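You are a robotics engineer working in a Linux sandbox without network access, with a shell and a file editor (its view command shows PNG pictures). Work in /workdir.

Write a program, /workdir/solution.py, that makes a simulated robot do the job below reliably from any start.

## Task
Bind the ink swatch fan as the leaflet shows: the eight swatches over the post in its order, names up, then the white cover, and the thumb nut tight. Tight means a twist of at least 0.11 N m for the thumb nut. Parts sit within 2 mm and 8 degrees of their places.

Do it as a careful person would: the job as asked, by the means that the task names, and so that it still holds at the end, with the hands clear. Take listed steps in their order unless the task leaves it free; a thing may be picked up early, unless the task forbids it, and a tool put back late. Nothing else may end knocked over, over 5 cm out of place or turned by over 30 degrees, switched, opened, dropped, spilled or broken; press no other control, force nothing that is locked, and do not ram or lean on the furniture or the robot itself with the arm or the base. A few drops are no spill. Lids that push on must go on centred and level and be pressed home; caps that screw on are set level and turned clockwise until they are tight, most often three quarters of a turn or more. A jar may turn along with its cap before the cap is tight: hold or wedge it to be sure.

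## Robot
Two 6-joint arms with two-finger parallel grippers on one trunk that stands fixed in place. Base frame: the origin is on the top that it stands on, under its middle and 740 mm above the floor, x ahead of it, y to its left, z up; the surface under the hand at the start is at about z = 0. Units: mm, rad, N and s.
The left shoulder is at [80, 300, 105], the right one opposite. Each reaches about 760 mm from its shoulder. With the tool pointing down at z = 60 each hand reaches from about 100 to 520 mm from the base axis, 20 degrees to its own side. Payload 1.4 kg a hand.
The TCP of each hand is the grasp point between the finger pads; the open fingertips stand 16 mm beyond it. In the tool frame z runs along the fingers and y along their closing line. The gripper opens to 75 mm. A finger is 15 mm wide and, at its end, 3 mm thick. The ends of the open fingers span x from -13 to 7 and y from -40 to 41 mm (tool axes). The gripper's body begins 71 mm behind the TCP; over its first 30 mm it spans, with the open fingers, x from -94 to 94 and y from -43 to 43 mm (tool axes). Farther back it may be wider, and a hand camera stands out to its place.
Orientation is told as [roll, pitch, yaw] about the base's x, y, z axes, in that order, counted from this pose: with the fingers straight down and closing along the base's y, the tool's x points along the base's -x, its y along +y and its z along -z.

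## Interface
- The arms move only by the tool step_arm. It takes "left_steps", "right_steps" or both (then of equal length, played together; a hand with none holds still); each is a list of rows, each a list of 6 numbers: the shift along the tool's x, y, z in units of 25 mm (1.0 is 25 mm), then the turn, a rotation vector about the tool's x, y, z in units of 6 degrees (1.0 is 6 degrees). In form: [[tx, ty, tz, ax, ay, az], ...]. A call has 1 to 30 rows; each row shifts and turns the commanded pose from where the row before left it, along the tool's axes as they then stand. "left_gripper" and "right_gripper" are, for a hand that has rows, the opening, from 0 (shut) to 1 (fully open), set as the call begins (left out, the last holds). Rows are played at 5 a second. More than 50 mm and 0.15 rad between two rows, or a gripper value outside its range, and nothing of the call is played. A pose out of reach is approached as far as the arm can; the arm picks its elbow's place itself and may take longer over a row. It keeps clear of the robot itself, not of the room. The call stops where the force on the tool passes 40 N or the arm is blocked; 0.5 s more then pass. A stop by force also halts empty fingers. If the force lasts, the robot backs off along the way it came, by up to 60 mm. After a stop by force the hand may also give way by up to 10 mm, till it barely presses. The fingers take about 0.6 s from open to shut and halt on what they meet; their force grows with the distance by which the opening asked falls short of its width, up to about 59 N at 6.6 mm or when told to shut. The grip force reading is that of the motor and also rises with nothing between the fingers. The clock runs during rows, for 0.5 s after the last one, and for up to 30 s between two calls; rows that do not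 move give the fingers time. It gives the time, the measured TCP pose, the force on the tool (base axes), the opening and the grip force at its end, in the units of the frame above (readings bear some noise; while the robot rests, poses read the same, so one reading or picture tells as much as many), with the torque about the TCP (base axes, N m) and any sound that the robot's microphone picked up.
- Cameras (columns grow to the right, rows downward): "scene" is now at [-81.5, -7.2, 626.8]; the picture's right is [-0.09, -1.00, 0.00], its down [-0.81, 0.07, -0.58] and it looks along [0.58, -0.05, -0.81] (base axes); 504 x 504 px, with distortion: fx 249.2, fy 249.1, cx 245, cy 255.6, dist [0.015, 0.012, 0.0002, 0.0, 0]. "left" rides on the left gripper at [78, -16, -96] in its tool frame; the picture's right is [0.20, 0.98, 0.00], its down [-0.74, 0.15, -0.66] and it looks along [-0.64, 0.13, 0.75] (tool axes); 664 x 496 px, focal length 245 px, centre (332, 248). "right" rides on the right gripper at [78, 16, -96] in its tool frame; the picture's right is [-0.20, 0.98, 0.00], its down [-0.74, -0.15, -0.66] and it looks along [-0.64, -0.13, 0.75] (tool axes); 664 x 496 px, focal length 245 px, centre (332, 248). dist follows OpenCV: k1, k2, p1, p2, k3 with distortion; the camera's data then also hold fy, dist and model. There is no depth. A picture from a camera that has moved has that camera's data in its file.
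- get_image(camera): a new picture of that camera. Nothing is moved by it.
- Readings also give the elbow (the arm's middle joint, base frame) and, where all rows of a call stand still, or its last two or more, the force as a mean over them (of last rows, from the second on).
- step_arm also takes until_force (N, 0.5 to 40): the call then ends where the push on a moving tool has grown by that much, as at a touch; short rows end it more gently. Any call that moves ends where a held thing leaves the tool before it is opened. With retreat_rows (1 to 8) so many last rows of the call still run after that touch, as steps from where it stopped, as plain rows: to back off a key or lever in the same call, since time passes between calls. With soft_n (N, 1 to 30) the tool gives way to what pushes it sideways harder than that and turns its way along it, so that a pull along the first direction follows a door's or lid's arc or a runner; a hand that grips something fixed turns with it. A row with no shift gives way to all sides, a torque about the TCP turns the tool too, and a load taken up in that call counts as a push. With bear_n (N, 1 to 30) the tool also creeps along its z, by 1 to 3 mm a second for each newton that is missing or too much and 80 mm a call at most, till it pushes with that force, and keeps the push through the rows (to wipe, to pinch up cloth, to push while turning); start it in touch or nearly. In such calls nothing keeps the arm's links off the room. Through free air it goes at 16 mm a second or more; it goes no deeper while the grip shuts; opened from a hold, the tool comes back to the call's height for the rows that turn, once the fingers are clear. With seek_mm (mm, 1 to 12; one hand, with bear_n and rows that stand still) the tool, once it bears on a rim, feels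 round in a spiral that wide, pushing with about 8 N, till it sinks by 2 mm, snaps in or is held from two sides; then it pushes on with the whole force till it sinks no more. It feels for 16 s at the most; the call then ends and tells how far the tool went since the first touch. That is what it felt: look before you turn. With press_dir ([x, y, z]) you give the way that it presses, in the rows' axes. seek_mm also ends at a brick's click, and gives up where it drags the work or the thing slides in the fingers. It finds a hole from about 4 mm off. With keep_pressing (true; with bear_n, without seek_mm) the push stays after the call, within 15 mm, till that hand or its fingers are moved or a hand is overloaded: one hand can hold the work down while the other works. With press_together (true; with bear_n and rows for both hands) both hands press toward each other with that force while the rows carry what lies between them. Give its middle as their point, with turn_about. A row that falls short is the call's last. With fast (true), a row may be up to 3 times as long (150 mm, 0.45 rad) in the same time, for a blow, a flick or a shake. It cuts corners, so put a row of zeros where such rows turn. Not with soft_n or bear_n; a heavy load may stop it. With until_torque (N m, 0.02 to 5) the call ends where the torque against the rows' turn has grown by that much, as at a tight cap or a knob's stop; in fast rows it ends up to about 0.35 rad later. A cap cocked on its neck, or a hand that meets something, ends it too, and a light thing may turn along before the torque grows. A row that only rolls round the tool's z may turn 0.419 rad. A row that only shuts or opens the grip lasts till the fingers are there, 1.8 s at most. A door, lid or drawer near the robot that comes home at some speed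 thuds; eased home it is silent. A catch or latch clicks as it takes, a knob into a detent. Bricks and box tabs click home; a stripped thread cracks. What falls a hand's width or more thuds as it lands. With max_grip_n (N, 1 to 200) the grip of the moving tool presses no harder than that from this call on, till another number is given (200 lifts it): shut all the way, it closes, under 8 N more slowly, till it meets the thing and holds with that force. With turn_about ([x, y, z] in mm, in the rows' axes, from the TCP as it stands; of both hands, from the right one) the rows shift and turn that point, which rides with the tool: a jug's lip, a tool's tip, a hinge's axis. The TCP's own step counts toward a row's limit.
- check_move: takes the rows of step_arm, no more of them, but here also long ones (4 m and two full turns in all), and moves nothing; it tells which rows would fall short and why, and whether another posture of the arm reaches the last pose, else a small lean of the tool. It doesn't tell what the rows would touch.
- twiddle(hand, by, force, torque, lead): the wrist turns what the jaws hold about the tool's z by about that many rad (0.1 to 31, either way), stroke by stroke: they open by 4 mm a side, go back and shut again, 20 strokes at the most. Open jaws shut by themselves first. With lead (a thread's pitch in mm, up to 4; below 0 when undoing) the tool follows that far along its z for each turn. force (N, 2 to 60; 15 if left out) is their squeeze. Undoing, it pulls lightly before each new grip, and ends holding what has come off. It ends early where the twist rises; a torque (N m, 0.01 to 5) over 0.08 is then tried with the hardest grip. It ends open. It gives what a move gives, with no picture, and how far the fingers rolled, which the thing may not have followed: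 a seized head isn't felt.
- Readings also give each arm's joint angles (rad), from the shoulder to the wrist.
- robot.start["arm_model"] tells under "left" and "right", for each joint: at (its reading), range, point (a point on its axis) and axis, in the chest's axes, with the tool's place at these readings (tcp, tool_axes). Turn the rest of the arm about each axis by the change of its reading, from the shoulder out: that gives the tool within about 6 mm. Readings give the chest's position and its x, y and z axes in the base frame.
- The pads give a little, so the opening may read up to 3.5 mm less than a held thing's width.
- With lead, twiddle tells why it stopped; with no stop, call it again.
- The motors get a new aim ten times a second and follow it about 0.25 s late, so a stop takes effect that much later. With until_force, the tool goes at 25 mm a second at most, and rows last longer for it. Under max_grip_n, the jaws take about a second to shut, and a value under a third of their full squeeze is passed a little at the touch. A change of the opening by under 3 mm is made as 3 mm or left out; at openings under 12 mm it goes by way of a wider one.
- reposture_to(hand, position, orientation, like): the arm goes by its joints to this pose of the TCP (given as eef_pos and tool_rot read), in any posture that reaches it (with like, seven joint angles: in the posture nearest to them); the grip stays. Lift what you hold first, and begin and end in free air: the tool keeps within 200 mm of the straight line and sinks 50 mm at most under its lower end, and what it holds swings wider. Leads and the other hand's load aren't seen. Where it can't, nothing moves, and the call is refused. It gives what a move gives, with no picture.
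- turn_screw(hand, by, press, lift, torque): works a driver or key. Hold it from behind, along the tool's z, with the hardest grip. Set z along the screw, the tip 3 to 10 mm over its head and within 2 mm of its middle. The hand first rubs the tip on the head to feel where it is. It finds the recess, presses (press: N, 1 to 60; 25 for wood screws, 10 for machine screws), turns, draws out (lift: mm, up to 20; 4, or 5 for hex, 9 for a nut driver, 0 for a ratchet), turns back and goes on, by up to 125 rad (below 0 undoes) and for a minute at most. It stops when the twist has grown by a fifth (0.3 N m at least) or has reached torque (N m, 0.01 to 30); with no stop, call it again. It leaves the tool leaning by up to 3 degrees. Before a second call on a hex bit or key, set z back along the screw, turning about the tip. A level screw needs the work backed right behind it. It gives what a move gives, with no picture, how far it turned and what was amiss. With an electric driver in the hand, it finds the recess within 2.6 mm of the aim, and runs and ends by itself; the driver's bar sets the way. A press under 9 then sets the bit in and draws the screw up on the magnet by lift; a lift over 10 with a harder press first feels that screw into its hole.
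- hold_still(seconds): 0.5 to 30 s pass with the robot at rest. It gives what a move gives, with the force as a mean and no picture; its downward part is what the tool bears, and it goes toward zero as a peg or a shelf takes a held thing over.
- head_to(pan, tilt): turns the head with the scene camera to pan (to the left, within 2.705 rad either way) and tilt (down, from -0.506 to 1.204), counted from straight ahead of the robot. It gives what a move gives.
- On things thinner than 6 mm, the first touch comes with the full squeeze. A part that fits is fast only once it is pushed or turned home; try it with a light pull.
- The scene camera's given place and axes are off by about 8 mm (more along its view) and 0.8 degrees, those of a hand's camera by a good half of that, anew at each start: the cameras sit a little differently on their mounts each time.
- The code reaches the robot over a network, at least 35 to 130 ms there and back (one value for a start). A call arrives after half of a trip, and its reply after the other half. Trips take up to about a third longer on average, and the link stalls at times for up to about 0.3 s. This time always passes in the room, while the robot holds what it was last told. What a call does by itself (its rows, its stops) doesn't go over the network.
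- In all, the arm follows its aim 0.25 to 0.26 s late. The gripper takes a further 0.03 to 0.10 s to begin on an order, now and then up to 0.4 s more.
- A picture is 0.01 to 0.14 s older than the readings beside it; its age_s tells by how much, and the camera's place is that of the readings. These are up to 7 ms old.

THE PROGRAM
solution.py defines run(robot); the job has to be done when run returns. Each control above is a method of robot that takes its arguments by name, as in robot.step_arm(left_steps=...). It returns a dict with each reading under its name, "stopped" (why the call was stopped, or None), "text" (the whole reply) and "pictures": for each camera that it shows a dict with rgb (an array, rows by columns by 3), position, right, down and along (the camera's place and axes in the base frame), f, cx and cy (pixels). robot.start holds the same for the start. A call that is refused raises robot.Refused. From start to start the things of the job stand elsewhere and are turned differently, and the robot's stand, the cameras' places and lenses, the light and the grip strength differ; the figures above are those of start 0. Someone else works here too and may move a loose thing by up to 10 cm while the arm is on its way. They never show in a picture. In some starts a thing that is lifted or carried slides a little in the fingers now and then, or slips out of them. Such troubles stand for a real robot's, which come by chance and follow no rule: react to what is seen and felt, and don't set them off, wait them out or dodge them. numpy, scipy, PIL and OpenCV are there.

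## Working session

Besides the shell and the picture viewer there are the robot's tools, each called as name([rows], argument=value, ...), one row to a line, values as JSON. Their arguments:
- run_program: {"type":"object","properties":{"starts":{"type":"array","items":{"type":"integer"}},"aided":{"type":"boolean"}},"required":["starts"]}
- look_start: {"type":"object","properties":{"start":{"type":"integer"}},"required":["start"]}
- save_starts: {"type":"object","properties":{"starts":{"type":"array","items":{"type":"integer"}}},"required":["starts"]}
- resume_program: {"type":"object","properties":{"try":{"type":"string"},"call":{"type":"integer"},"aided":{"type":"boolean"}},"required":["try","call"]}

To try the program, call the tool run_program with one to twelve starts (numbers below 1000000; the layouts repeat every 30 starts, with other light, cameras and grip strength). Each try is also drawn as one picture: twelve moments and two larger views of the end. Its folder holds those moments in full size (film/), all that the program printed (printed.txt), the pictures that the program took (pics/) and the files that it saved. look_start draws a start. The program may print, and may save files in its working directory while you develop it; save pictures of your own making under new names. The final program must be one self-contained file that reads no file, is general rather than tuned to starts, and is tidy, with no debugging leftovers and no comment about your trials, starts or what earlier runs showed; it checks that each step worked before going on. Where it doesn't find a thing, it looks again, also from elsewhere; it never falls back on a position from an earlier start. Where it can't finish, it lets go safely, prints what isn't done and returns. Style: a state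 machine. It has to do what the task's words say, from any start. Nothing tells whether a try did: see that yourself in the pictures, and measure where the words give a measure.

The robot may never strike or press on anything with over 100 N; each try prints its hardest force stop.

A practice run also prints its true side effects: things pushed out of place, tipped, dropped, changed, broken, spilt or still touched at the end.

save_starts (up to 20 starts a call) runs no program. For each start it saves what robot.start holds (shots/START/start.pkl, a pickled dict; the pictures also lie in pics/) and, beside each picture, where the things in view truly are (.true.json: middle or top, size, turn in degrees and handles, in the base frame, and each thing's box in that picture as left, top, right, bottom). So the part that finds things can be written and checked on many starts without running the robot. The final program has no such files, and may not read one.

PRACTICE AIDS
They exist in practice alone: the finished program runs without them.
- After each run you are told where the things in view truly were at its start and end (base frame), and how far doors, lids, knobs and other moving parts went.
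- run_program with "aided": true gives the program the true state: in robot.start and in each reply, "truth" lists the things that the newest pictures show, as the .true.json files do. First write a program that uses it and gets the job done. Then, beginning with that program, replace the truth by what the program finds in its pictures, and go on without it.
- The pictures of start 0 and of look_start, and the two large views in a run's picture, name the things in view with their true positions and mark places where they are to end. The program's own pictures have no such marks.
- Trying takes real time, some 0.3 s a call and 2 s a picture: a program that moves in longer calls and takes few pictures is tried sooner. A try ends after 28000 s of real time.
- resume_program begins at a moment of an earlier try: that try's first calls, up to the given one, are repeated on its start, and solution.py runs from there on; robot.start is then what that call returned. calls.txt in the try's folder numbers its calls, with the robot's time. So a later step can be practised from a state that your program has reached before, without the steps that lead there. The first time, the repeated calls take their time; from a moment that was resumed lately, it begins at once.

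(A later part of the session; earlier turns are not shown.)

```bash
cd /workdir; cat src/f_job.py
```

```text
# ---------------------------------------------------------------- the job

GRIP_FORCE = 25.0
TURNING_FORCE = 35.0    # the pads slip on the nut at well over the twist asked for
SNUG, TIGHT = 0.09, 0.16    # N m beyond the wrist's friction; the task asks for 0.11
THREAD_PITCH = 1.0
PRESS_DEPTH = 3.0       # how far a command goes into a surface to keep a light push on it
MAX_ATTEMPTS, MAX_TOUCHES, MAX_STROKES = 12, 14, 30
HEAD_POSES = ((0.0, 0.95), (0.45, 0.95), (-0.45, 0.95), (0.0, 0.7))
LOOKOUTS = ((-30, -190), (40, -150), (30, 220), (-40, 160))     # from the jig
FAR_LOOKOUTS = ((-110, 0), (40, 0), (-90, -300), (70, -300), (70, 320), (-90, 320))


class Job:
    """A state machine: each state is a method that returns the next one, or None at the end."""

    def __init__(self, robot):
        self.robot = robot
        self.arms = [Arm(robot, "left"), Arm(robot, "right")]
        self.arm = self.arms[0]     # the one at work
        self.table = self.planner = self.grasp = self.place = None
        self.in_the_way = None      # a part that is being moved to make room for the next one
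        self.attempts = dict.fromkeys(PARTS, 0)
        self.strokes = []           # the wrist's twist as read along each stroke on the nut
        self.tight = False

    @property
    def name(self):
        """The part at hand."""
        return self.in_the_way or PARTS[len(self.table.bound)]

    @property
    def part(self):
        return self.table.loose.get(self.name)

    def attempt(self):
        """Count another attempt at the part at hand; False when there have been too many."""
        self.attempts[self.name] += 1
        return self.attempts[self.name] <= MAX_ATTEMPTS

    def step(self, state):
        try:
            return state()
        except (Interrupted, self.robot.Refused) as reason:
            print(f"{state.__name__}: {reason}")
            if state == self.give_up:
                return self.report
            return self.recover if self.table and self.attempt() else self.give_up

    # ------------------------------------------------------------ moves and looks

    def travel(self, arm, tool, **options):
        """Go up, across and down to a pose, with the other arm out of the way."""
        for other in self.arms:
            if other is not arm and np.linalg.norm(other.tool[:2, 3] - tool[:2, 3]) < 330:
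                self.park(other)
        self.arm = arm
        arm.arrive(raised(arm.tool, arm.held), raised(tool, arm.held), tool, **options)

    def park(self, arm):
        """Raise a hand and draw it back, at most a little beyond its end of the board."""
        beyond = self.table.jig[1, 3] * arm.outside + BOARD_LENGTH / 2 + 130 if self.table else 0
        home = arm.pointing(np.array([280, np.clip(beyond, 330, 440) * arm.outside, 200]), PITCHES[2])
        if np.linalg.norm(arm.tool[:3, 3] - home[:3, 3]) > 30:
            arm.move(shifted(raised(arm.tool), 15 * UP), home, step=35)

    def look_at(self, point, variant=0):
        """Look at a point on the table with a hand camera; other variants look from elsewhere."""
        arm, tool = self.planner.lookout(point, variant)
        self.travel(arm, tool, opening=FULL_OPENING)
        return self.table.observe(arm)

    def look_from_above(self):
        for arm in self.arms:
            self.park(arm)
        return self.robot.get_image(camera="scene")["pictures"]["scene"]

    def check_load(self):
        """Look at the held part; interrupts the state if it is gone or can't be made out."""
        if not (self.arm.holds() and any("load" in self.table.observe(self.arm).seen for _ in range(2))):
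            raise Interrupted(f"the {self.name} part isn't as it was in the fingers")

    def release(self):
        self.arm.grip(clear_opening(self.name))
        self.arm.held = None
        self.arm.move(raised(self.arm.tool))

    def on_post(self, bottom, aim=(0, 0, 0)):
        """The tool's pose that holds the load level around the post, its underside at a height."""
        held, seat = self.arm.held, self.planner.seat(self.name).frame
        seat = shifted(seat, aim + (bottom + held.shape.size[2] - seat[2, 3]) * UP)
        if self.name == "nut":
            seat = flat_pose(*seat[:3, 3], yaw_of(self.arm.pointing(seat[:3, 3]) @ held.frame))
        return seat @ inverse(held.frame)

    def miss(self):
        """Where the load's hole opens, counted from the top of the post."""
        load = self.arm.loads[0]
        mouth = carry(load.frame, (HOLE_AT * (load.name != "nut"), 0, -load.shape.size[2]))
        return mouth - self.table.post

    # ------------------------------------------------------------ finding things

    def survey(self):
        """Map the table with the scene camera."""
        for pan, tilt in HEAD_POSES:
            self.robot.head_to(pan=pan, tilt=tilt)
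            self.table = survey(self.look_from_above())
            if self.table:
                self.planner = Planner(self.table, self.arms)
                return self.calibrate
        return self.give_up

    def calibrate(self):
        """Look over the board with both hands, which shows how far their readings are off."""
        for offset in LOOKOUTS:
            self.table.find_missing(self.look_at(self.table.jig[:3, 3] + (*offset, 0)))
        return self.locate

    def locate(self):
        """Make sure that a hand camera has seen the next part and which end has the hole."""
        for variant in range(3):
            if self.part is None or self.part.known:
                break
            self.look_at(self.part.position, variant)
        if self.part and self.part.known:
            return self.plan
        self.table.reject(self.name)
        return self.search

    def search(self):
        """Look for a part that isn't where it was: from above, then with the hands."""
        if not self.attempt():
            return self.give_up
        self.table.find_missing(self.table.scene_view(self.look_from_above()))
        for offset in LOOKOUTS + FAR_LOOKOUTS:
            if self.part:
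                return self.locate
            self.table.find_missing(self.look_at(self.table.jig[:3, 3] + (*offset, 0)))
        self.table.rejected.clear()
        self.table.last_places.pop(self.name, None)
        return self.locate

    # ------------------------------------------------------------ carrying

    def plan(self):
        """Choose a grasp, and a place to lay the part out if it can't go straight to the post."""
        if self.in_the_way:
            self.in_the_way = None
            return self.locate
        if not self.attempt():
            return self.give_up
        plan = self.planner.plan(self.part)
        if plan is None:
            self.in_the_way, plan = self.planner.make_room(self.part) or (None, None)
        if plan is None:
            return self.drag
        self.grasp, self.place = plan
        log("plan", self.name, self.grasp.arm.side, round(np.degrees(self.grasp.pitch)), self.grasp.along, self.grasp.play, self.grasp.level, None if self.place is None else (self.place[:3, 3], round(np.degrees(yaw_of(self.place)))))
        return self.pick

    def pick(self):
        """Bring the fingers beside the part, shut them and lift it."""
        arm, planned = self.grasp.arm, self.part
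        normal = planned.frame[:3, 2]
        self.planner.setbacks[self.name, self.grasp.key] += 1
        self.travel(arm, shifted(self.planner.reach_down(self.grasp, planned)[0], 22 * normal),
                    opening=clear_opening(self.name, self.grasp.play))
        for approach in range(5):
            seen = self.name in self.table.observe(arm).seen
            if not seen:
                self.table.doubt(self.name)
            if not (seen and self.part.resembles(planned)):
                arm.move(raised(arm.tool))
                return self.locate
            tool, room = self.planner.reach_down(self.grasp, self.part)
            miss = twist_between(arm.tool, shifted(tool, 5 * normal))
            if np.linalg.norm(miss[:3]) < 2.2 and np.linalg.norm(miss[3:]) < 0.015:
                break
            arm.arrive(shifted(tool, 5 * normal))
        else:
            raise Interrupted(f"the hand doesn't get to the {self.name} part")
        arm.sink(shifted(tool, -PRESS_DEPTH * (room < 0.5) * UP))
        arm.grip(0, rows=5, max_grip_n=GRIP_FORCE)
        log("grip", approach, arm.opening, arm.reading("grasp_force"), tw(twist_between(tool, arm.tool)))
        part = self.table.loose.pop(self.name)
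        arm.held = part.at(inverse(arm.tool) @ part.frame)
        if arm.holds():
            arm.move(shifted(arm.tool, 25 * UP), step=10)
        self.check_load()
        self.planner.setbacks[self.name, self.grasp.key] -= 1
        log("in hand", arm.held.frame[:3, 3])
        return self.thread if self.place is None else self.lay_out

    def drag(self):
        """Drag a part that can't be taken where it lies towards the open board, with a light push on its top."""
        way = self.planner.drag(self.part)
        log("drag", way and (way[0].side, way[1][:3, 3], way[2][:3, 3]))
        if way:
            arm, start, end = way
            self.travel(arm, shifted(start, 20 * UP), opening=DRAGGING_OPENING)
            if self.name in self.table.observe(arm).seen:
                arm.arrive(shifted(start, 8 * UP))
                arm.sink(shifted(start, -2 * PRESS_DEPTH * UP))
                arm.move(shifted(end, -2 * PRESS_DEPTH * UP), step=3)
                log("dragged", arm.tool[:3, 3] - end[:3, 3], arm.reading("ft_force"))
                self.part.frame = shifted(self.part.frame, (arm.tool - start)[:3, 3] * (1, 1, 0))
            arm.move(raised(arm.tool))
        self.table.doubt(self.name)
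        return self.locate

    def lay_out(self):
        """Lay the part down on the board, to take it again by a better hold."""
        arm = self.arm
        self.travel(arm, shifted(setting_down(arm.held, self.place), 12 * UP))
        self.table.observe(arm)
        if not arm.holds():
            raise Interrupted(f"the {self.name} part is no longer in the fingers")
        arm.sink(setting_down(arm.held, self.place))
        self.table.let_go(arm.held.at(self.place))
        self.release()
        self.table.observe(arm)
        log("laid", self.part and self.part.known, self.part and tw(twist_between(self.place, self.part.frame)))
        return self.locate

    def recover(self):
        """After a stop or a slip: go on with what the hand still holds, or else look for it."""
        arm = self.arm
        if self.table.nut:
            arm.grip(clear_opening("nut"))
            arm.held = None
            arm.move(raised(arm.tool))
            return self.regrip
        if arm.held:
            arm.grip(0, rows=4)
        if arm.holds():
            arm.move(raised(arm.tool, arm.held), step=10)
            if "load" in self.table.observe(arm).seen and self.place is None:
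                return self.thread
            self.place = self.planner.place_for(arm)
            return self.give_up if self.place is None else self.lay_out
        near_post = arm.held and not self.in_the_way and np.linalg.norm(self.miss()[:2]) < 15
        if arm.held and not near_post:
            self.table.let_go(arm.loads[0])
        self.release()
        return self.confirm if near_post else self.locate

    # ------------------------------------------------------------ binding

    def thread(self):
        """Let the hole down on the post in light touches till it slips over."""
        arm, is_nut = self.arm, self.name == "nut"
        self.travel(arm, self.on_post(POST_TOP + 9))
        self.check_load()
        bias = np.zeros(3)
        for touch in range(MAX_TOUCHES):
            sweep = 0.25 * np.sqrt(max(touch - 3, 0)) * np.array([np.cos(2.4 * touch), np.sin(2.4 * touch), 0])
            aim = bias + sweep
            if arm.solve(self.on_post(POST_TOP))[1] < 0:
                break
            for _ in range(3):
                arm.arrive(self.on_post(POST_TOP + 4, aim))
                if np.linalg.norm((self.miss() - aim)[:2]) < 1.0:
                    break
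            arm.sink(self.on_post(POST_TOP - 7, aim), step=1)
            if -4 < self.miss()[2] < -1.5 and not is_nut:
                arm.sink(self.on_post(POST_TOP - 10, aim), step=1)
            self.check_load()
            miss, lean = self.miss(), tilt_of(arm.loads[0].frame)
            log("touch", miss, "aim", aim, round(np.degrees(lean), 1), arm.reading("ft_force"), arm.held.frame[:3, 3])
            if miss[2] < (-2 if is_nut else -3.5):
                if np.linalg.norm(miss[:2]) < 3 and (is_nut or lean < np.radians(3)):
                    return self.start_nut if is_nut else self.lower
            elif abs(miss[2]) < 2:
                # The part rests on the post, so its seen height tells how deep the camera misjudges it.
                ray = self.table.post - arm.camera[:3, 3]
                bias += 0.6 * (np.clip(ray * miss[2] / ray[2], -2, 2) - bias)
        self.place = self.planner.place_for(arm)
        return self.give_up if self.place is None else self.lay_out

    def lower(self):
        """Guide the plate down between the pins and let it go just over the stack."""
        arm, stack = self.arm, self.table.top.position[2]
        low = self.on_post(stack)
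        arm.sink(shifted(low, (stack + 1 - carry(low, FINGER_ENDS)[:, 2].min()) * UP), step=3)
        self.check_load()
        log("lowered", self.miss()[:2], tw(twist_between(self.planner.seat(self.name).frame, arm.loads[0].frame)), arm.reading("ft_force"))
        if tilt_of(arm.loads[0].frame) > np.radians(5):
            raise Interrupted(f"the {self.name} part is caught on a pin")
        self.release()
        return self.confirm

    def confirm(self):
        """See that the part lies at its place on the post."""
        seat = self.planner.seat(self.name)
        for variant in range(3):
            view = self.look_at(seat.position, variant) if variant else self.table.observe(self.arm)
            if self.table.accept(view, seat):
                log("bound", tw(twist_between(self.table.jig, seat.frame)))
                return self.regrip if self.table.nut else self.locate
        self.table.let_go(seat)
        return self.locate

    def start_nut(self):
        """The nut has caught on the thread; from here on it is turned and never lifted."""
        nut = self.arm.loads[0]
        self.table.nut = nut.at(flat_pose(*self.table.post[:2], nut.position[2], 0), ON_POST)
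        self.arm.held = None
        self.arm.grip(0, rows=1, max_grip_n=TURNING_FORCE)
        return self.turn_nut

    def turn_nut(self):
        """One clockwise stroke under a light push, cut short when the twist shows the nut tight.

        It also ends when the pads begin to roll off a nut that has stopped turning.
        """
        arm, post = self.arm, self.table.post
        start = arm.tool
        room = wrap(yaw_of(start) - yaw_of(arm.pointing(post))) - self.planner.roll_range(self.grasp)[0]
        angles = np.linspace(0, room, 2 + int(room / 0.125))
        idle = np.median(sum(self.strokes[:4], []) or [0.1])
        self.strokes.append([])
        for section in np.array_split(angles, 1 + len(angles) // 7):
            arm.follow([pose(post - (PRESS_DEPTH + THREAD_PITCH * angle / (2 * np.pi)) * UP,
                             turn(-angle * UP)) @ shifted(start, -post) for angle in section])
            self.strokes[-1].append(arm.reading("torque")[2])
            twists = np.array(sum(self.strokes[-3:], [])) - idle
            self.tight = (twists > TIGHT).sum() >= 2
            if self.tight or twists.max() > SNUG and np.linalg.norm((arm.tool - start)[:2, 3]) > 2:
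                break
        log("stroke", round(room, 2), self.strokes[-1], arm.opening, arm.tool[:3, 3] - post, "idle", round(idle, 3))
        self.table.nut.frame = shifted(self.table.nut.frame, -THREAD_PITCH * section[-1] / (2 * np.pi) * UP)
        arm.grip(clear_opening("nut") + 8, rows=2)
        return self.regrip

    def regrip(self):
        """Turn the open hand back and look at the nut: it is done, or is taken for another stroke."""
        arm, nut = self.arm, self.table.nut
        last_roll = self.planner.roll_range(self.grasp)[1]

        def around(roll, lift=0.0):
            return self.planner.around_post(arm, self.grasp.pitch, roll, nut.position[2] - 6 + lift)

        if np.linalg.norm(arm.tool[:3, 3] - around(0)[:3, 3]) > 12:
            self.travel(arm, around(0, 20), opening=clear_opening("nut") + 8)
        roll = wrap(yaw_of(arm.tool) - yaw_of(around(0)))
        arm.follow([around(r, 3) for r in np.linspace(roll, last_roll, 3 + int((last_roll - roll) / 0.13))])
        arm.arrive(around(last_roll))
        seen = "nut" in self.table.observe(arm).seen
        gap = nut.position[2] - NUT_HEIGHT - self.table.top.position[2]
        log("nut", seen, round(gap, 1), arm.tool[:3, 3] - around(last_roll)[:3, 3])
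        if seen and self.tight and gap < 2:
            return self.finish
        self.tight = False
        if len(self.strokes) >= MAX_STROKES:
            return self.give_up
        arm.grip(0, rows=4, max_grip_n=TURNING_FORCE)
        if abs(arm.opening - grip_width("nut")) > 3:
            raise Interrupted("the nut isn't between the fingers")
        return self.turn_nut

    # ------------------------------------------------------------ ending

    def finish(self):
        for arm in self.arms:
            self.park(arm)
        return self.report

    def give_up(self):
        """Set down what is held, on the board or else on what lies under it, and take the hands away."""
        arm = self.arm
        if arm.holds():
            self.place = self.planner.place_for(arm)
            if self.place is None:
                corners = arm.loads[0].corners()
                drop = (corners[:, 2] - self.table.heights(corners)).min()
                arm.move(shifted(arm.tool, (3 - drop) * UP), step=5)
            else:
                self.travel(arm, setting_down(arm.held, self.place))
        arm.grip(FULL_OPENING)
        arm.held = None
        return self.finish

    def report(self):
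        left = PARTS[len(self.table.bound):] if self.table else PARTS
        if self.tight:
            print("The fan is bound and its nut is tight.")
        elif self.table and self.table.nut:
            print("Not done: the nut is on the post, but not known to be tight.")
        else:
            print("Not done: these parts are not on the post:", ", ".join(left))


def run(robot):
    job = Job(robot)
    state = job.survey
    while state:
        state = job.step(state)
```

```bash
cd /workdir; cat src/a_geometry.py src/c_arm.py
```

```text
"""Bind the ink swatch fan: eight swatches over the post, the white cover, the thumb nut.

The scene camera maps the board. The hand cameras fit the outlines of the known parts, which
gives the places of the parts and teaches each arm how far its motor readings are off. The left
hand threads every part; a part that it cannot take the right way round is first laid out anew.
Units are mm, rad and N.
"""
import collections
import copy
import functools
import itertools

import cv2
import numpy as np
from scipy.spatial.transform import Rotation

# The leaflet's order, from the back cover up.
ORDER = ("red", "orange", "yellow", "green", "blue", "purple", "brown", "grey", "cover")

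# A plate's frame has its origin in the middle of its top face and its x towards the hole.
PLATE_LENGTH, PLATE_WIDTH, CORNER_RADIUS = 120.0, 38.0, 6.0
HOLE_AT, HOLE_RADIUS = 45.0, 3.4
BOARD_LENGTH, BOARD_WIDTH, BOARD_TOP = 620.0, 280.0, 10.0
REST_TOP = 19.2          # of the jig's corner blocks, and of the bars on which the plates wait
BACK_TOP = 19.5          # of the back cover in its jig
BAR_SIZE = np.array([24.0, 8.0])
BARS = np.array([(x, side * y) for side, xs in ((1, (-125, 125, 195, 265)), (-1, (-195, -125, 125, 195, 265)))
                 for x in xs for y in (38.0, 98.0)])        # their middles, counted from the jig
POST_TOP, PIN_TOP = 48.0, 45.0
PIN_AT = (-35.0, 22.5)
NUT_RADIUS, NUT_HEIGHT, NUT_HEAD, NUT_BORE = 11.4, 13.0, 10.0, 3.0
LEAFLET_GAP, LEAFLET_LEAN, LEAFLET_HEIGHT = 12.0, np.radians(26), 270.0

# Colours against the board's: log brightness, log red/green, log green/blue.
COLOURS = {
    "red": (-0.94, 1.31, -0.46), "orange": (-0.56, 0.52, 0.76), "yellow": (-0.6, 0.13, 1.58),
    "green": (-0.72, -0.89, 0.20), "blue": (-0.84, -0.48, -0.66), "purple": (-0.5, 0.46, -0.8),
    "brown": (-0.89, 0.31, 0.18), "grey": (-0.04, -0.06, -0.10), "cover": (0.22, -0.05, -0.09),
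    "back": (-1.28, -0.03, -0.12), "nut": (-0.7, 0.18, 0.61), "blocks": (-0.12, 0.10, 0.22),
    "bars": (-0.12, 0.10, 0.22), "board": (0.0, 0.0, 0.0),
}
PALE = ("grey", "cover")

# The gripper in the tool frame.
FULL_OPENING = 75.0
TIP = np.array([0.0, 0.0, 16.0])        # between the fingers' ends
FINGER_RIM = np.array([(6.4, 43.4, 0), (6.9, 40.1, 16), (7, 37.5, 16), (-4.2, 37.5, 16),
                       (-13.5, 37.5, 6)])   # an open finger's outline, as its camera sees it
LEFT_CAMERA_AT = np.array([78.4, -16.3, -96.6])     # the right one is its mirror image
LEFT_CAMERA_AXES = np.array([(0.2029, 0.9792, 0), (-0.7383, 0.1531, -0.6569), (-0.6432, 0.1332, 0.754)]).T
TOOL_DOWN = np.diag([-1.0, 1.0, -1.0])
UP = np.array([0.0, 0.0, 1.0])


# ---------------------------------------------------------------- poses

def turn(rotvec):
    return Rotation.from_rotvec(rotvec).as_matrix()


def pose(position=(0, 0, 0), rotation=None):
    result = np.eye(4)
    result[:3, 3] = position
    if rotation is not None:
        result[:3, :3] = rotation
    return result


def flat_pose(x, y, z, yaw):
    return pose((x, y, z), turn(yaw * UP))


def inverse(frame):
    return pose(-frame[:3, :3].T @ frame[:3, 3], frame[:3, :3].T)


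def carry(frame, points):
    """Points given in a frame, in that frame's parent."""
    return np.asarray(points, float) @ frame[:3, :3].T + frame[:3, 3]


def nudge(frame, twist):
    """The frame shifted by twist[:3] and turned about its origin by twist[3:]."""
    return pose(frame[:3, 3] + twist[:3], turn(twist[3:]) @ frame[:3, :3])


def shifted(frame, shift):
    return pose(frame[:3, 3] + shift, frame[:3, :3])


def twist_between(start, end):
    spin = Rotation.from_matrix(end[:3, :3] @ start[:3, :3].T).as_rotvec()
    return np.r_[end[:3, 3] - start[:3, 3], spin]


def yaw_of(frame):
    return np.arctan2(frame[1, 0], frame[0, 0])


def roll_of(frame):
    return np.arctan2(frame[2, 1], frame[2, 2])


def tilt_of(frame):
    return np.arccos(np.clip(frame[2, 2], -1, 1))


def wrap(angle):
    return (angle + np.pi) % (2 * np.pi) - np.pi


def square_up(matrix):
    u, _, vt = np.linalg.svd(matrix)
    return u @ vt


def spread(x, y, z, roll, pitch, yaw):
    """Covariance of a twist from standard deviations in mm and degrees."""
    return np.diag(np.r_[x, y, z, np.radians([roll, pitch, yaw])] ** 2)


def in_axes(frame, doubt):
    """A covariance given in a frame's axes, in the axes of that frame's parent."""
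    spin = np.kron(np.eye(2), frame[:3, :3])
    return spin @ doubt @ spin.T


def grid(xs, ys, z):
    x, y = np.meshgrid(xs, ys, indexing="ij")
    return np.stack([x, y, np.full(x.shape, float(z))], -1)


# ---------------------------------------------------------------- shapes

def line_edge(start, end, normal, step):
    count = int(np.hypot(*np.subtract(end, start)) / step) + 1
    return np.linspace(start, end, count), np.tile(normal, (count, 1))


def box_edges(length, width, corner, step):
    a, b = length / 2, width / 2
    return [edge for s in (1, -1) for edge in (
        line_edge((corner - a, s * b), (a - corner, s * b), (0, s), step),
        line_edge((s * a, corner - b), (s * a, b - corner), (s, 0), step * 0.7))]


def round_edge(centre_x, radius, outward, count):
    angles = np.arange(count) * 2 * np.pi / count
    normals = np.c_[np.cos(angles), np.sin(angles)]
    return normals * radius + (centre_x, 0), normals * outward


class Shape:
    """The edges of a thing's top face, with the side that drops below them."""

    def __init__(self, edges, side, size=None, bore=None):
        rim_count = sum(len(points) for points, _ in edges)
        edges = edges + ([bore] if bore else [])
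        self.points, self.normals = (
            np.pad(np.vstack([edge[i] for edge in edges]).astype(float), ((0, 0), (0, 1)))
            for i in (0, 1))
        self.rim = np.arange(len(self.points)) < rim_count
        self.ends = self.rim & (np.abs(self.normals[:, 0]) > 0.7)
        self.side = side
        self.size = size


def thickness(name):
    return 3.0 if name in ("cover", "back") else 2.0


def grip_width(name):
    return 2 * NUT_RADIUS if name == "nut" else PLATE_WIDTH


def plate_shape(name):
    bore = None if name == "back" else round_edge(HOLE_AT, HOLE_RADIUS, -1, 14)
    return Shape(box_edges(PLATE_LENGTH, PLATE_WIDTH, CORNER_RADIUS + 0.5, 3.0), thickness(name),
                 (PLATE_LENGTH, PLATE_WIDTH, thickness(name)), bore)


def block_edges():
    """Outer edges of the jig's four L-shaped corner blocks."""
    return [edge for a in (1, -1) for b in (1, -1) for edge in (
        line_edge((a * 65.3, b * 6.5), (a * 65.3, b * 23), (a, 0), 1.2),
        line_edge((a * 47.5, b * 24.3), (a * 64, b * 24.3), (0, b), 1.2),
        line_edge((a * 61.5, b * 5.0), (a * 64.2, b * 5.0), (0, -b), 1.2))]


SHAPES = {name: plate_shape(name) for name in ORDER + ("back",)}
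SHAPES["blocks"] = Shape(block_edges(), 0.0)
SHAPES["bars"] = Shape([(points + middle, normals) for middle in BARS
                        for points, normals in box_edges(*BAR_SIZE, 1.5, 3.4)], 0.0)
SHAPES["board"] = Shape(box_edges(BOARD_LENGTH, BOARD_WIDTH, 3.0, 7.0), BOARD_TOP)
SHAPES["nut"] = Shape([round_edge(0, NUT_RADIUS, 1, 48)], NUT_HEAD,
                      (2 * NUT_RADIUS, 2 * NUT_RADIUS, NUT_HEIGHT), round_edge(0, NUT_BORE, -1, 14))


class Thing:
    """A shape at a pose, with the covariance of that pose."""

    def __init__(self, name, frame, doubt, hole_clue=0.0):
        self.name, self.frame, self.doubt = name, frame, doubt
        self.hole_clue = hole_clue      # how clearly the hole has been seen at the +x end
        self.shape = SHAPES[name]

    @property
    def position(self):
        return self.frame[:3, 3]

    @property
    def hole_known(self):
        return self.name == "nut" or self.hole_clue > 0.3

    @property
    def known(self):
        """Whether a hand camera has seen it where it lies, and which end has the hole."""
        return self.hole_known and self.doubt is not ROUGHLY

    @property
    def leans(self):
        return self.doubt is LEANING

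    def at(self, frame, doubt=None):
        """A copy at another pose."""
        return Thing(self.name, frame, self.doubt if doubt is None else doubt, self.hole_clue)

    def resembles(self, other):
        """Whether it lies about as the other does."""
        return self.leans == other.leans and np.abs(self.corners() - other.corners()).max() < 10

    def corners(self):
        length, width, height = self.shape.size
        return carry(self.frame, [(x * length / 2, y * width / 2, z)
                                  for x in (-1, 1) for y in (-1, 1) for z in (0, -height)])

    def covers(self, points, margin):
        """Which points lie over or under the thing, or within the margin of it."""
        local = carry(inverse(self.frame), points)
        half = np.array(self.shape.size[:2]) / 2 + margin
        return (np.abs(local[..., :2]) < half).all(-1)

    def hides(self, eye, points, margin):
        """Which points the thing hides from the eye."""
        length, width, height = self.shape.size
        low = np.array([-length / 2 - margin, -width / 2 - margin, -height])
        high = np.array([length / 2 + margin, width / 2 + margin, 0.0])
        local = inverse(self.frame)
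        origin = carry(local, eye)
        rays = carry(local, points) - origin + 1e-9
        a, b = (low - origin) / rays, (high - origin) / rays
        enter, leave = np.minimum(a, b).max(-1), np.maximum(a, b).min(-1)
        return (enter < leave) & (enter < 1 - 1e-3) & (leave > 0)


def lying(shift, yaw):
    """Doubt about a thing that lies flat at a known height."""
    return spread(shift, shift, 0.05, 0.03, 0.03, yaw)


def floating(shift, angle):
    return spread(shift, shift, shift, angle, angle, angle)


FIXED = lying(0.02, 0.01)
CLOSELY = spread(0.8, 0.8, 0.2, 0.1, 0.1, 0.6)      # a part seen to lie level
ASKEW = floating(2, 2)                              # one seen to lie otherwise
ABOUT = spread(2, 2, 1, 0.5, 0.5, 1.5)              # one that the scene camera has seen on its bars
ROUGHLY = spread(6, 6, 6, 2, 2, 4)                  # a part that no hand camera has seen where it lies
LEANING = floating(2, 20)       # an upright stand-in for a leaning nut, with its x along the lean
HALF_TURN = flat_pose(0, 0, 0, np.pi)

# ---------------------------------------------------------------- the arms

JOINTS = [0, 1, 3, 4, 5, 6]     # the places of the six real joints in the robot's lists
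JOINT_FRICTION = np.array([6, 12, 12, 9, 7, 10]) * 1e-3   # how far a joint trails its command
MAX_LAG = 0.025                                           # how far it sags besides
NEAR_FOOT = np.array([(0, 0, 0), LEFT_CAMERA_AT * (1, 0, 1)])   # the TCP and the camera ...
FOOT_ROOM = np.array([145, 88])                                 # ... keep this far from the arm's foot


class Interrupted(Exception):
    """A step didn't go as meant."""


class Kinematics:
    """One arm's joint geometry, as the motors read it."""

    def __init__(self, model, chest):
        self.rest = np.array(model["at"])[JOINTS]
        self.limits = np.array(model["range"])[JOINTS]
        self.points = np.array(model["point"])[JOINTS] + chest
        self.axes = np.array(model["axis"])[JOINTS]
        self.axes /= np.linalg.norm(self.axes, axis=1, keepdims=True)
        self.tool = pose(np.array(model["tcp"]) + chest, square_up(np.array(model["tool_axes"]).T))
        roll_point, roll_axis = self.points[5], self.axes[5]
        wrist = roll_point + roll_axis * ((self.points[4] - roll_point) @ roll_axis)
        self.wrist = carry(inverse(self.tool), wrist)
        outward = np.cross(self.axes[1], UP)
        plane = [(p - self.points[0]) @ outward + 1j * p[2] for p in (*self.points[1:4], wrist)]
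        self.shoulder, self.links = plane[0], np.diff(plane)
        tool_z = self.tool[:3, 2]
        self.signs = np.sign([self.axes[0] @ UP, -1, -1, -1,
                              np.cross(self.axes[4], tool_z) @ self.axes[1], roll_axis @ tool_z])
        self.rest_angles = self.angles(self.tool)[0]

    def forward(self, joints):
        """The tool's pose, and each joint's axis and a point on it."""
        frame, points, axes = np.eye(4), [], []
        for point, axis, angle in zip(self.points, self.axes, joints - self.rest):
            points.append(carry(frame, point))
            axes.append(frame[:3, :3] @ axis)
            spin = turn(axis * angle)
            frame = frame @ pose(point - spin @ point, spin)
        return frame @ self.tool, np.array(points), np.array(axes)

    def angles(self, tool):
        """Geometric angles of the six joints for a pose, and the elbow's bend."""
        wrist = carry(tool, self.wrist)
        radial = wrist[:2] - self.points[0, :2]
        heading = np.arctan2(radial[1], radial[0])
        x_axis, _, z_axis = tool[:3, :3].T @ turn(heading * UP)
        hand = np.angle(z_axis[0] + 1j * z_axis[2])
        upper, fore, last = np.abs(self.links)
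        span = np.hypot(*radial) + 1j * wrist[2] - last * np.exp(1j * hand) - self.shoulder
        bend = np.arccos(np.clip((abs(span) ** 2 - upper ** 2 - fore ** 2) / (2 * upper * fore), -1, 1))
        lift = np.angle(span) + np.arctan2(fore * np.sin(bend), upper + fore * np.cos(bend))
        swing_axis = np.array([np.sin(hand), 0, -np.cos(hand)])
        roll = np.arctan2(np.cross(swing_axis, x_axis) @ z_axis, swing_axis @ x_axis)
        return np.array([heading, lift, -bend, hand - lift + bend, np.arcsin(z_axis[1]), roll]), bend

    def solve(self, tool):
        """Joint angles for a pose, and their margin to a limit, the stretched arm, its foot or the trunk."""
        angles, bend = self.angles(tool)
        joints = self.rest + self.signs * wrap(angles - self.rest_angles)
        radii = np.linalg.norm((carry(tool, NEAR_FOOT) - self.points[0])[:, :2], axis=1)
        margins = np.r_[joints - self.limits[:, 0], self.limits[:, 1] - joints, (bend - 0.3) / 2,
                        (radii - FOOT_ROOM) / 150, (tool[0, 3] - self.points[0, 0]) / 150]
        return joints, margins.min()


class ReadingError:
    """Kalman filter for the twist from the tool's read pose to its true pose.

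    The twist is a sum of effects that follow the posture, plus a rest that fades as the arm
    moves on, plus the joints' play.
    """

    REST = spread(2.5, 2.5, 2.0, 0.5, 0.5, 0.5)
    PLAY = spread(0.7, 0.7, 0.4, 0.08, 0.08, 0.12)

    def __init__(self, kinematics, joints):
        self.kinematics, self.joints = kinematics, joints
        count = self.effects(joints).shape[1]
        self.state = np.zeros(count)
        self.covariance = np.eye(count)
        self.covariance[-6:, -6:] = self.REST

    def effects(self, joints):
        tool, points, axes = self.kinematics.forward(joints)
        tcp, outward = tool[:3, 3], np.cross(axes[1], UP)
        stretch = ((tcp - points[0]) @ outward - 330) / 120
        usual = np.array([-44 * outward - 239 * UP, -44 * outward - 199 * UP, -44 * outward])
        arms = np.array([*(tcp - points[3:] - usual), *np.zeros((8, 3)), *(tcp - points)])
        turns = np.radians([3.5 * axes[3], 2 * axes[4], 2.5 * axes[5], axes[1], axes[4], UP,
                            0.7 * outward, 0.7 * stretch * axes[1], *(0.5 * tool[:3, :3].T),
                            *(0.8 * axes)])
        shifts = np.array([*(7 * np.eye(3)), *(2 * tool[:3, :3].T), 4 * outward, 4 * axes[1],
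                           3 * stretch * outward, 2 * stretch * UP])
        return np.block([[np.cross(turns, arms), turns], [shifts, 0 * shifts], [np.eye(6)]]).T

    def memory(self, joints):
        fade = np.ones(len(self.state))
        fade[-6:] = np.exp(-np.linalg.norm((joints - self.joints) * [2, 1, 1, 1, 1, 0.6]) / 1.2)
        return fade

    def twist(self, joints):
        return self.effects(joints) @ (self.state * self.memory(joints))

    def advance(self, joints):
        """Go on to a new posture; gives the doubt about the twist there."""
        fade = self.memory(joints)
        self.joints, self.state = joints, self.state * fade
        self.covariance *= np.outer(fade, fade)
        self.covariance[-6:, -6:] += (1 - fade[-1] ** 2) * self.REST + 0.5 * self.PLAY
        effects = self.effects(joints)
        return effects @ self.covariance @ effects.T + 0.2 * self.PLAY

    def learn(self, twist, doubt, surprise, remaining):
        """Take in a measured twist; an unforeseen part of it goes to the rest that fades."""
        self.covariance[-6:, -6:] += surprise
        gain = self.covariance @ self.effects(self.joints).T @ np.linalg.inv(doubt + surprise)
        self.state += gain @ (twist - self.twist(self.joints))
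        self.covariance -= gain @ (doubt + surprise - remaining) @ gain.T


class Arm:
    """One arm with its camera. Poses given to it and by it are true poses of the tool."""

    def __init__(self, robot, side):
        self.robot, self.side = robot, side
        self.take(robot.start)
        self.kinematics = Kinematics(robot.start["arm_model"][side],
                                     np.array(robot.start["chest position"]))
        self.command = self.read_pose
        self.lag = np.zeros(6)      # of the joints behind their command, friction aside
        self.error = ReadingError(self.kinematics, self.joints)
        self.outside = 1 if side == "left" else -1
        mirror = np.array([1, self.outside, 1])
        self.nominal_mount = pose(LEFT_CAMERA_AT * mirror, square_up(
            LEFT_CAMERA_AXES * mirror[:, None] * (self.outside, 1, 1)))
        self.mount_twists = [measure_mount(robot.start["pictures"][side], self.nominal_mount)]
        self.held = None            # a Thing in the tool frame

    def reading(self, name):
        return self.reply[f"{self.side}_{name}"]

    def take(self, reply):
        self.reply = reply
        spin = Rotation.from_euler("xyz", self.reading("tool_rot")).as_matrix()
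        self.read_pose = pose(self.reading("eef_pos"), spin @ TOOL_DOWN)

    @property
    def joints(self):
        return self.kinematics.solve(self.read_pose)[0]

    @property
    def tool(self):
        return nudge(self.read_pose, self.error.twist(self.joints))

    @property
    def opening(self):
        return self.reading("width")

    @property
    def loads(self):
        """What the hand holds, in the base frame: one thing or none."""
        return [self.held.at(self.tool @ self.held.frame)] if self.held else []

    @property
    def mount(self):
        return nudge(pose(TIP), np.median(self.mount_twists, 0)) @ pose(-TIP) @ self.nominal_mount

    @property
    def camera(self):
        return self.tool @ self.mount

    def holds(self):
        """Whether the fingers press on something as wide as the part that they have taken."""
        return (self.held is not None and abs(self.opening - grip_width(self.held.name)) < 3
                and self.reading("grasp_force") > 5)

    def solve(self, tool):
        """Joint angles that bring the tool to a pose, and their margin."""
        joints, margin = self.kinematics.solve(tool)
        for _ in range(2):
            joints, margin = self.kinematics.solve(nudge(tool, -self.error.twist(joints)))
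        return joints, margin

    def pointing(self, position, pitch=0.0, roll=0.0):
        """The tool's pose at a position, pointing down and outwards from this arm's base."""
        heading = np.arctan2(*(position[:2] - self.kinematics.points[0, :2])[::-1])
        return pose(position, turn(heading * UP) @ turn((0, pitch, 0)) @ turn(roll * UP) @ TOOL_DOWN)

    def posture(self, joints):
        return self.kinematics.forward(joints)[0]

    def play(self, frames, opening=None, **options):
        """Command the read poses, one for each row."""
        rows = []
        for frame in frames:
            step = inverse(self.command) @ frame
            spin = Rotation.from_matrix(step[:3, :3]).as_rotvec(degrees=True)
            rows.append(np.r_[step[:3, 3] / 25, spin / 6].tolist())
            self.command = frame
        if opening is not None:
            options[f"{self.side}_gripper"] = opening / FULL_OPENING
        for first in range(0, len(rows), 30):
            self.take(self.robot.step_arm(**{f"{self.side}_steps": rows[first:first + 30]}, **options))
            if self.reply["stopped"]:
                self.command = self.read_pose
                raise Interrupted(self.reply["stopped"])
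            if "out of reach" in self.reply["text"]:
                self.command = self.posture(self.joints + self.lag)
                raise Interrupted(f"the {self.side} hand fell short of its pose")

    def path(self, start, end, step, spin):
        """Poses on the straight line between two postures, turned as the joints would turn them."""
        first, last = self.posture(start), self.posture(end)
        count = 1 + int(max(np.linalg.norm(last[:3, 3] - first[:3, 3]) / step,
                            np.linalg.norm((end - start)[[0, 4, 5]]) / spin,
                            np.linalg.norm(twist_between(first, last)[3:]) / spin))
        return [pose(first[:3, 3] + share * (last[:3, 3] - first[:3, 3]),
                     self.posture(start + share * (end - start))[:3, :3])
                for share in np.arange(1, count + 1) / count]

    def friction(self, tool):
        """How far the joints trail their command while the tool sinks."""
        low, high = (self.kinematics.solve(shifted(tool, dz * UP))[0] for dz in (-5, 5))
        return JOINT_FRICTION * np.r_[1, np.sign(low - high)[1:4], 1, 1]

    def route(self, targets, step, spin=0.1):
        joints, frames = self.kinematics.solve(self.command)[0], []
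        for target in targets:
            frames += self.path(joints, target, step, spin)
            joints = target
        return frames

    def move(self, *tools, step=25.0, **options):
        """Go through the poses in straight lines."""
        self.play(self.route([self.solve(tool)[0] + self.lag for tool in tools], step), **options)

    def arrive(self, *tools, step=25.0, **options):
        """Go through the poses, and reach the last with every joint coming from the same side.

        So the joints' friction and play are the same each time, and their lag can be learned.
        """
        friction = self.friction(tools[-1])
        targets = [self.solve(tool)[0] + self.lag for tool in tools]
        last_rows = [self.posture(targets[-1] + share * friction) for share in (-2.5, -0.5, 0.4, 0.8, 1, 1)]
        targets[-1] = targets[-1] - 2.5 * friction
        self.play(self.route(targets, step) + last_rows, **options)
        commanded = self.kinematics.solve(self.command)[0]
        change = np.clip(commanded - self.joints - friction - self.lag, -MAX_LAG, MAX_LAG)
        lag = self.lag + change * (0.9 if len(tools) > 1 else 0.45)
        self.lag = np.clip(lag, -MAX_LAG, MAX_LAG)
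        # What the joints can't account for is a drift of the commanded pose as it is counted here.
        self.command = nudge(self.command, twist_between(self.posture(commanded),
                                                         self.posture(commanded + self.lag - lag)))

    def sink(self, tool, step=4.0, **options):
        """Go on downwards to a pose after arriving over it."""
        frames = self.route([self.solve(tool)[0] + self.lag + self.friction(tool)], step)
        self.play(frames + frames[-1:], **options)

    def follow(self, tools, **options):
        """Go along closely spaced poses, leading each joint by its friction."""
        targets = np.array([self.solve(tool)[0] for tool in tools])
        lead = 0.7 * JOINT_FRICTION * np.tanh(np.gradient(targets, axis=0) / 0.002)
        self.play(self.route(targets + self.lag + lead, 25.0, 0.14), **options)

    def grip(self, opening, rows=3, **options):
        self.play([self.command] * rows, opening, **options)

    def view(self):
        """A new picture, from where the camera is thought to be."""
        picture = self.robot.get_image(camera=self.side)["pictures"][self.side]
        if len(self.mount_twists) < 3 and self.opening > FULL_OPENING - 0.5:
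            self.mount_twists.append(measure_mount(picture, self.nominal_mount))
        view = View(picture, self.tool, self.mount)
        view.mask_gripper(self.opening)
        return view
```

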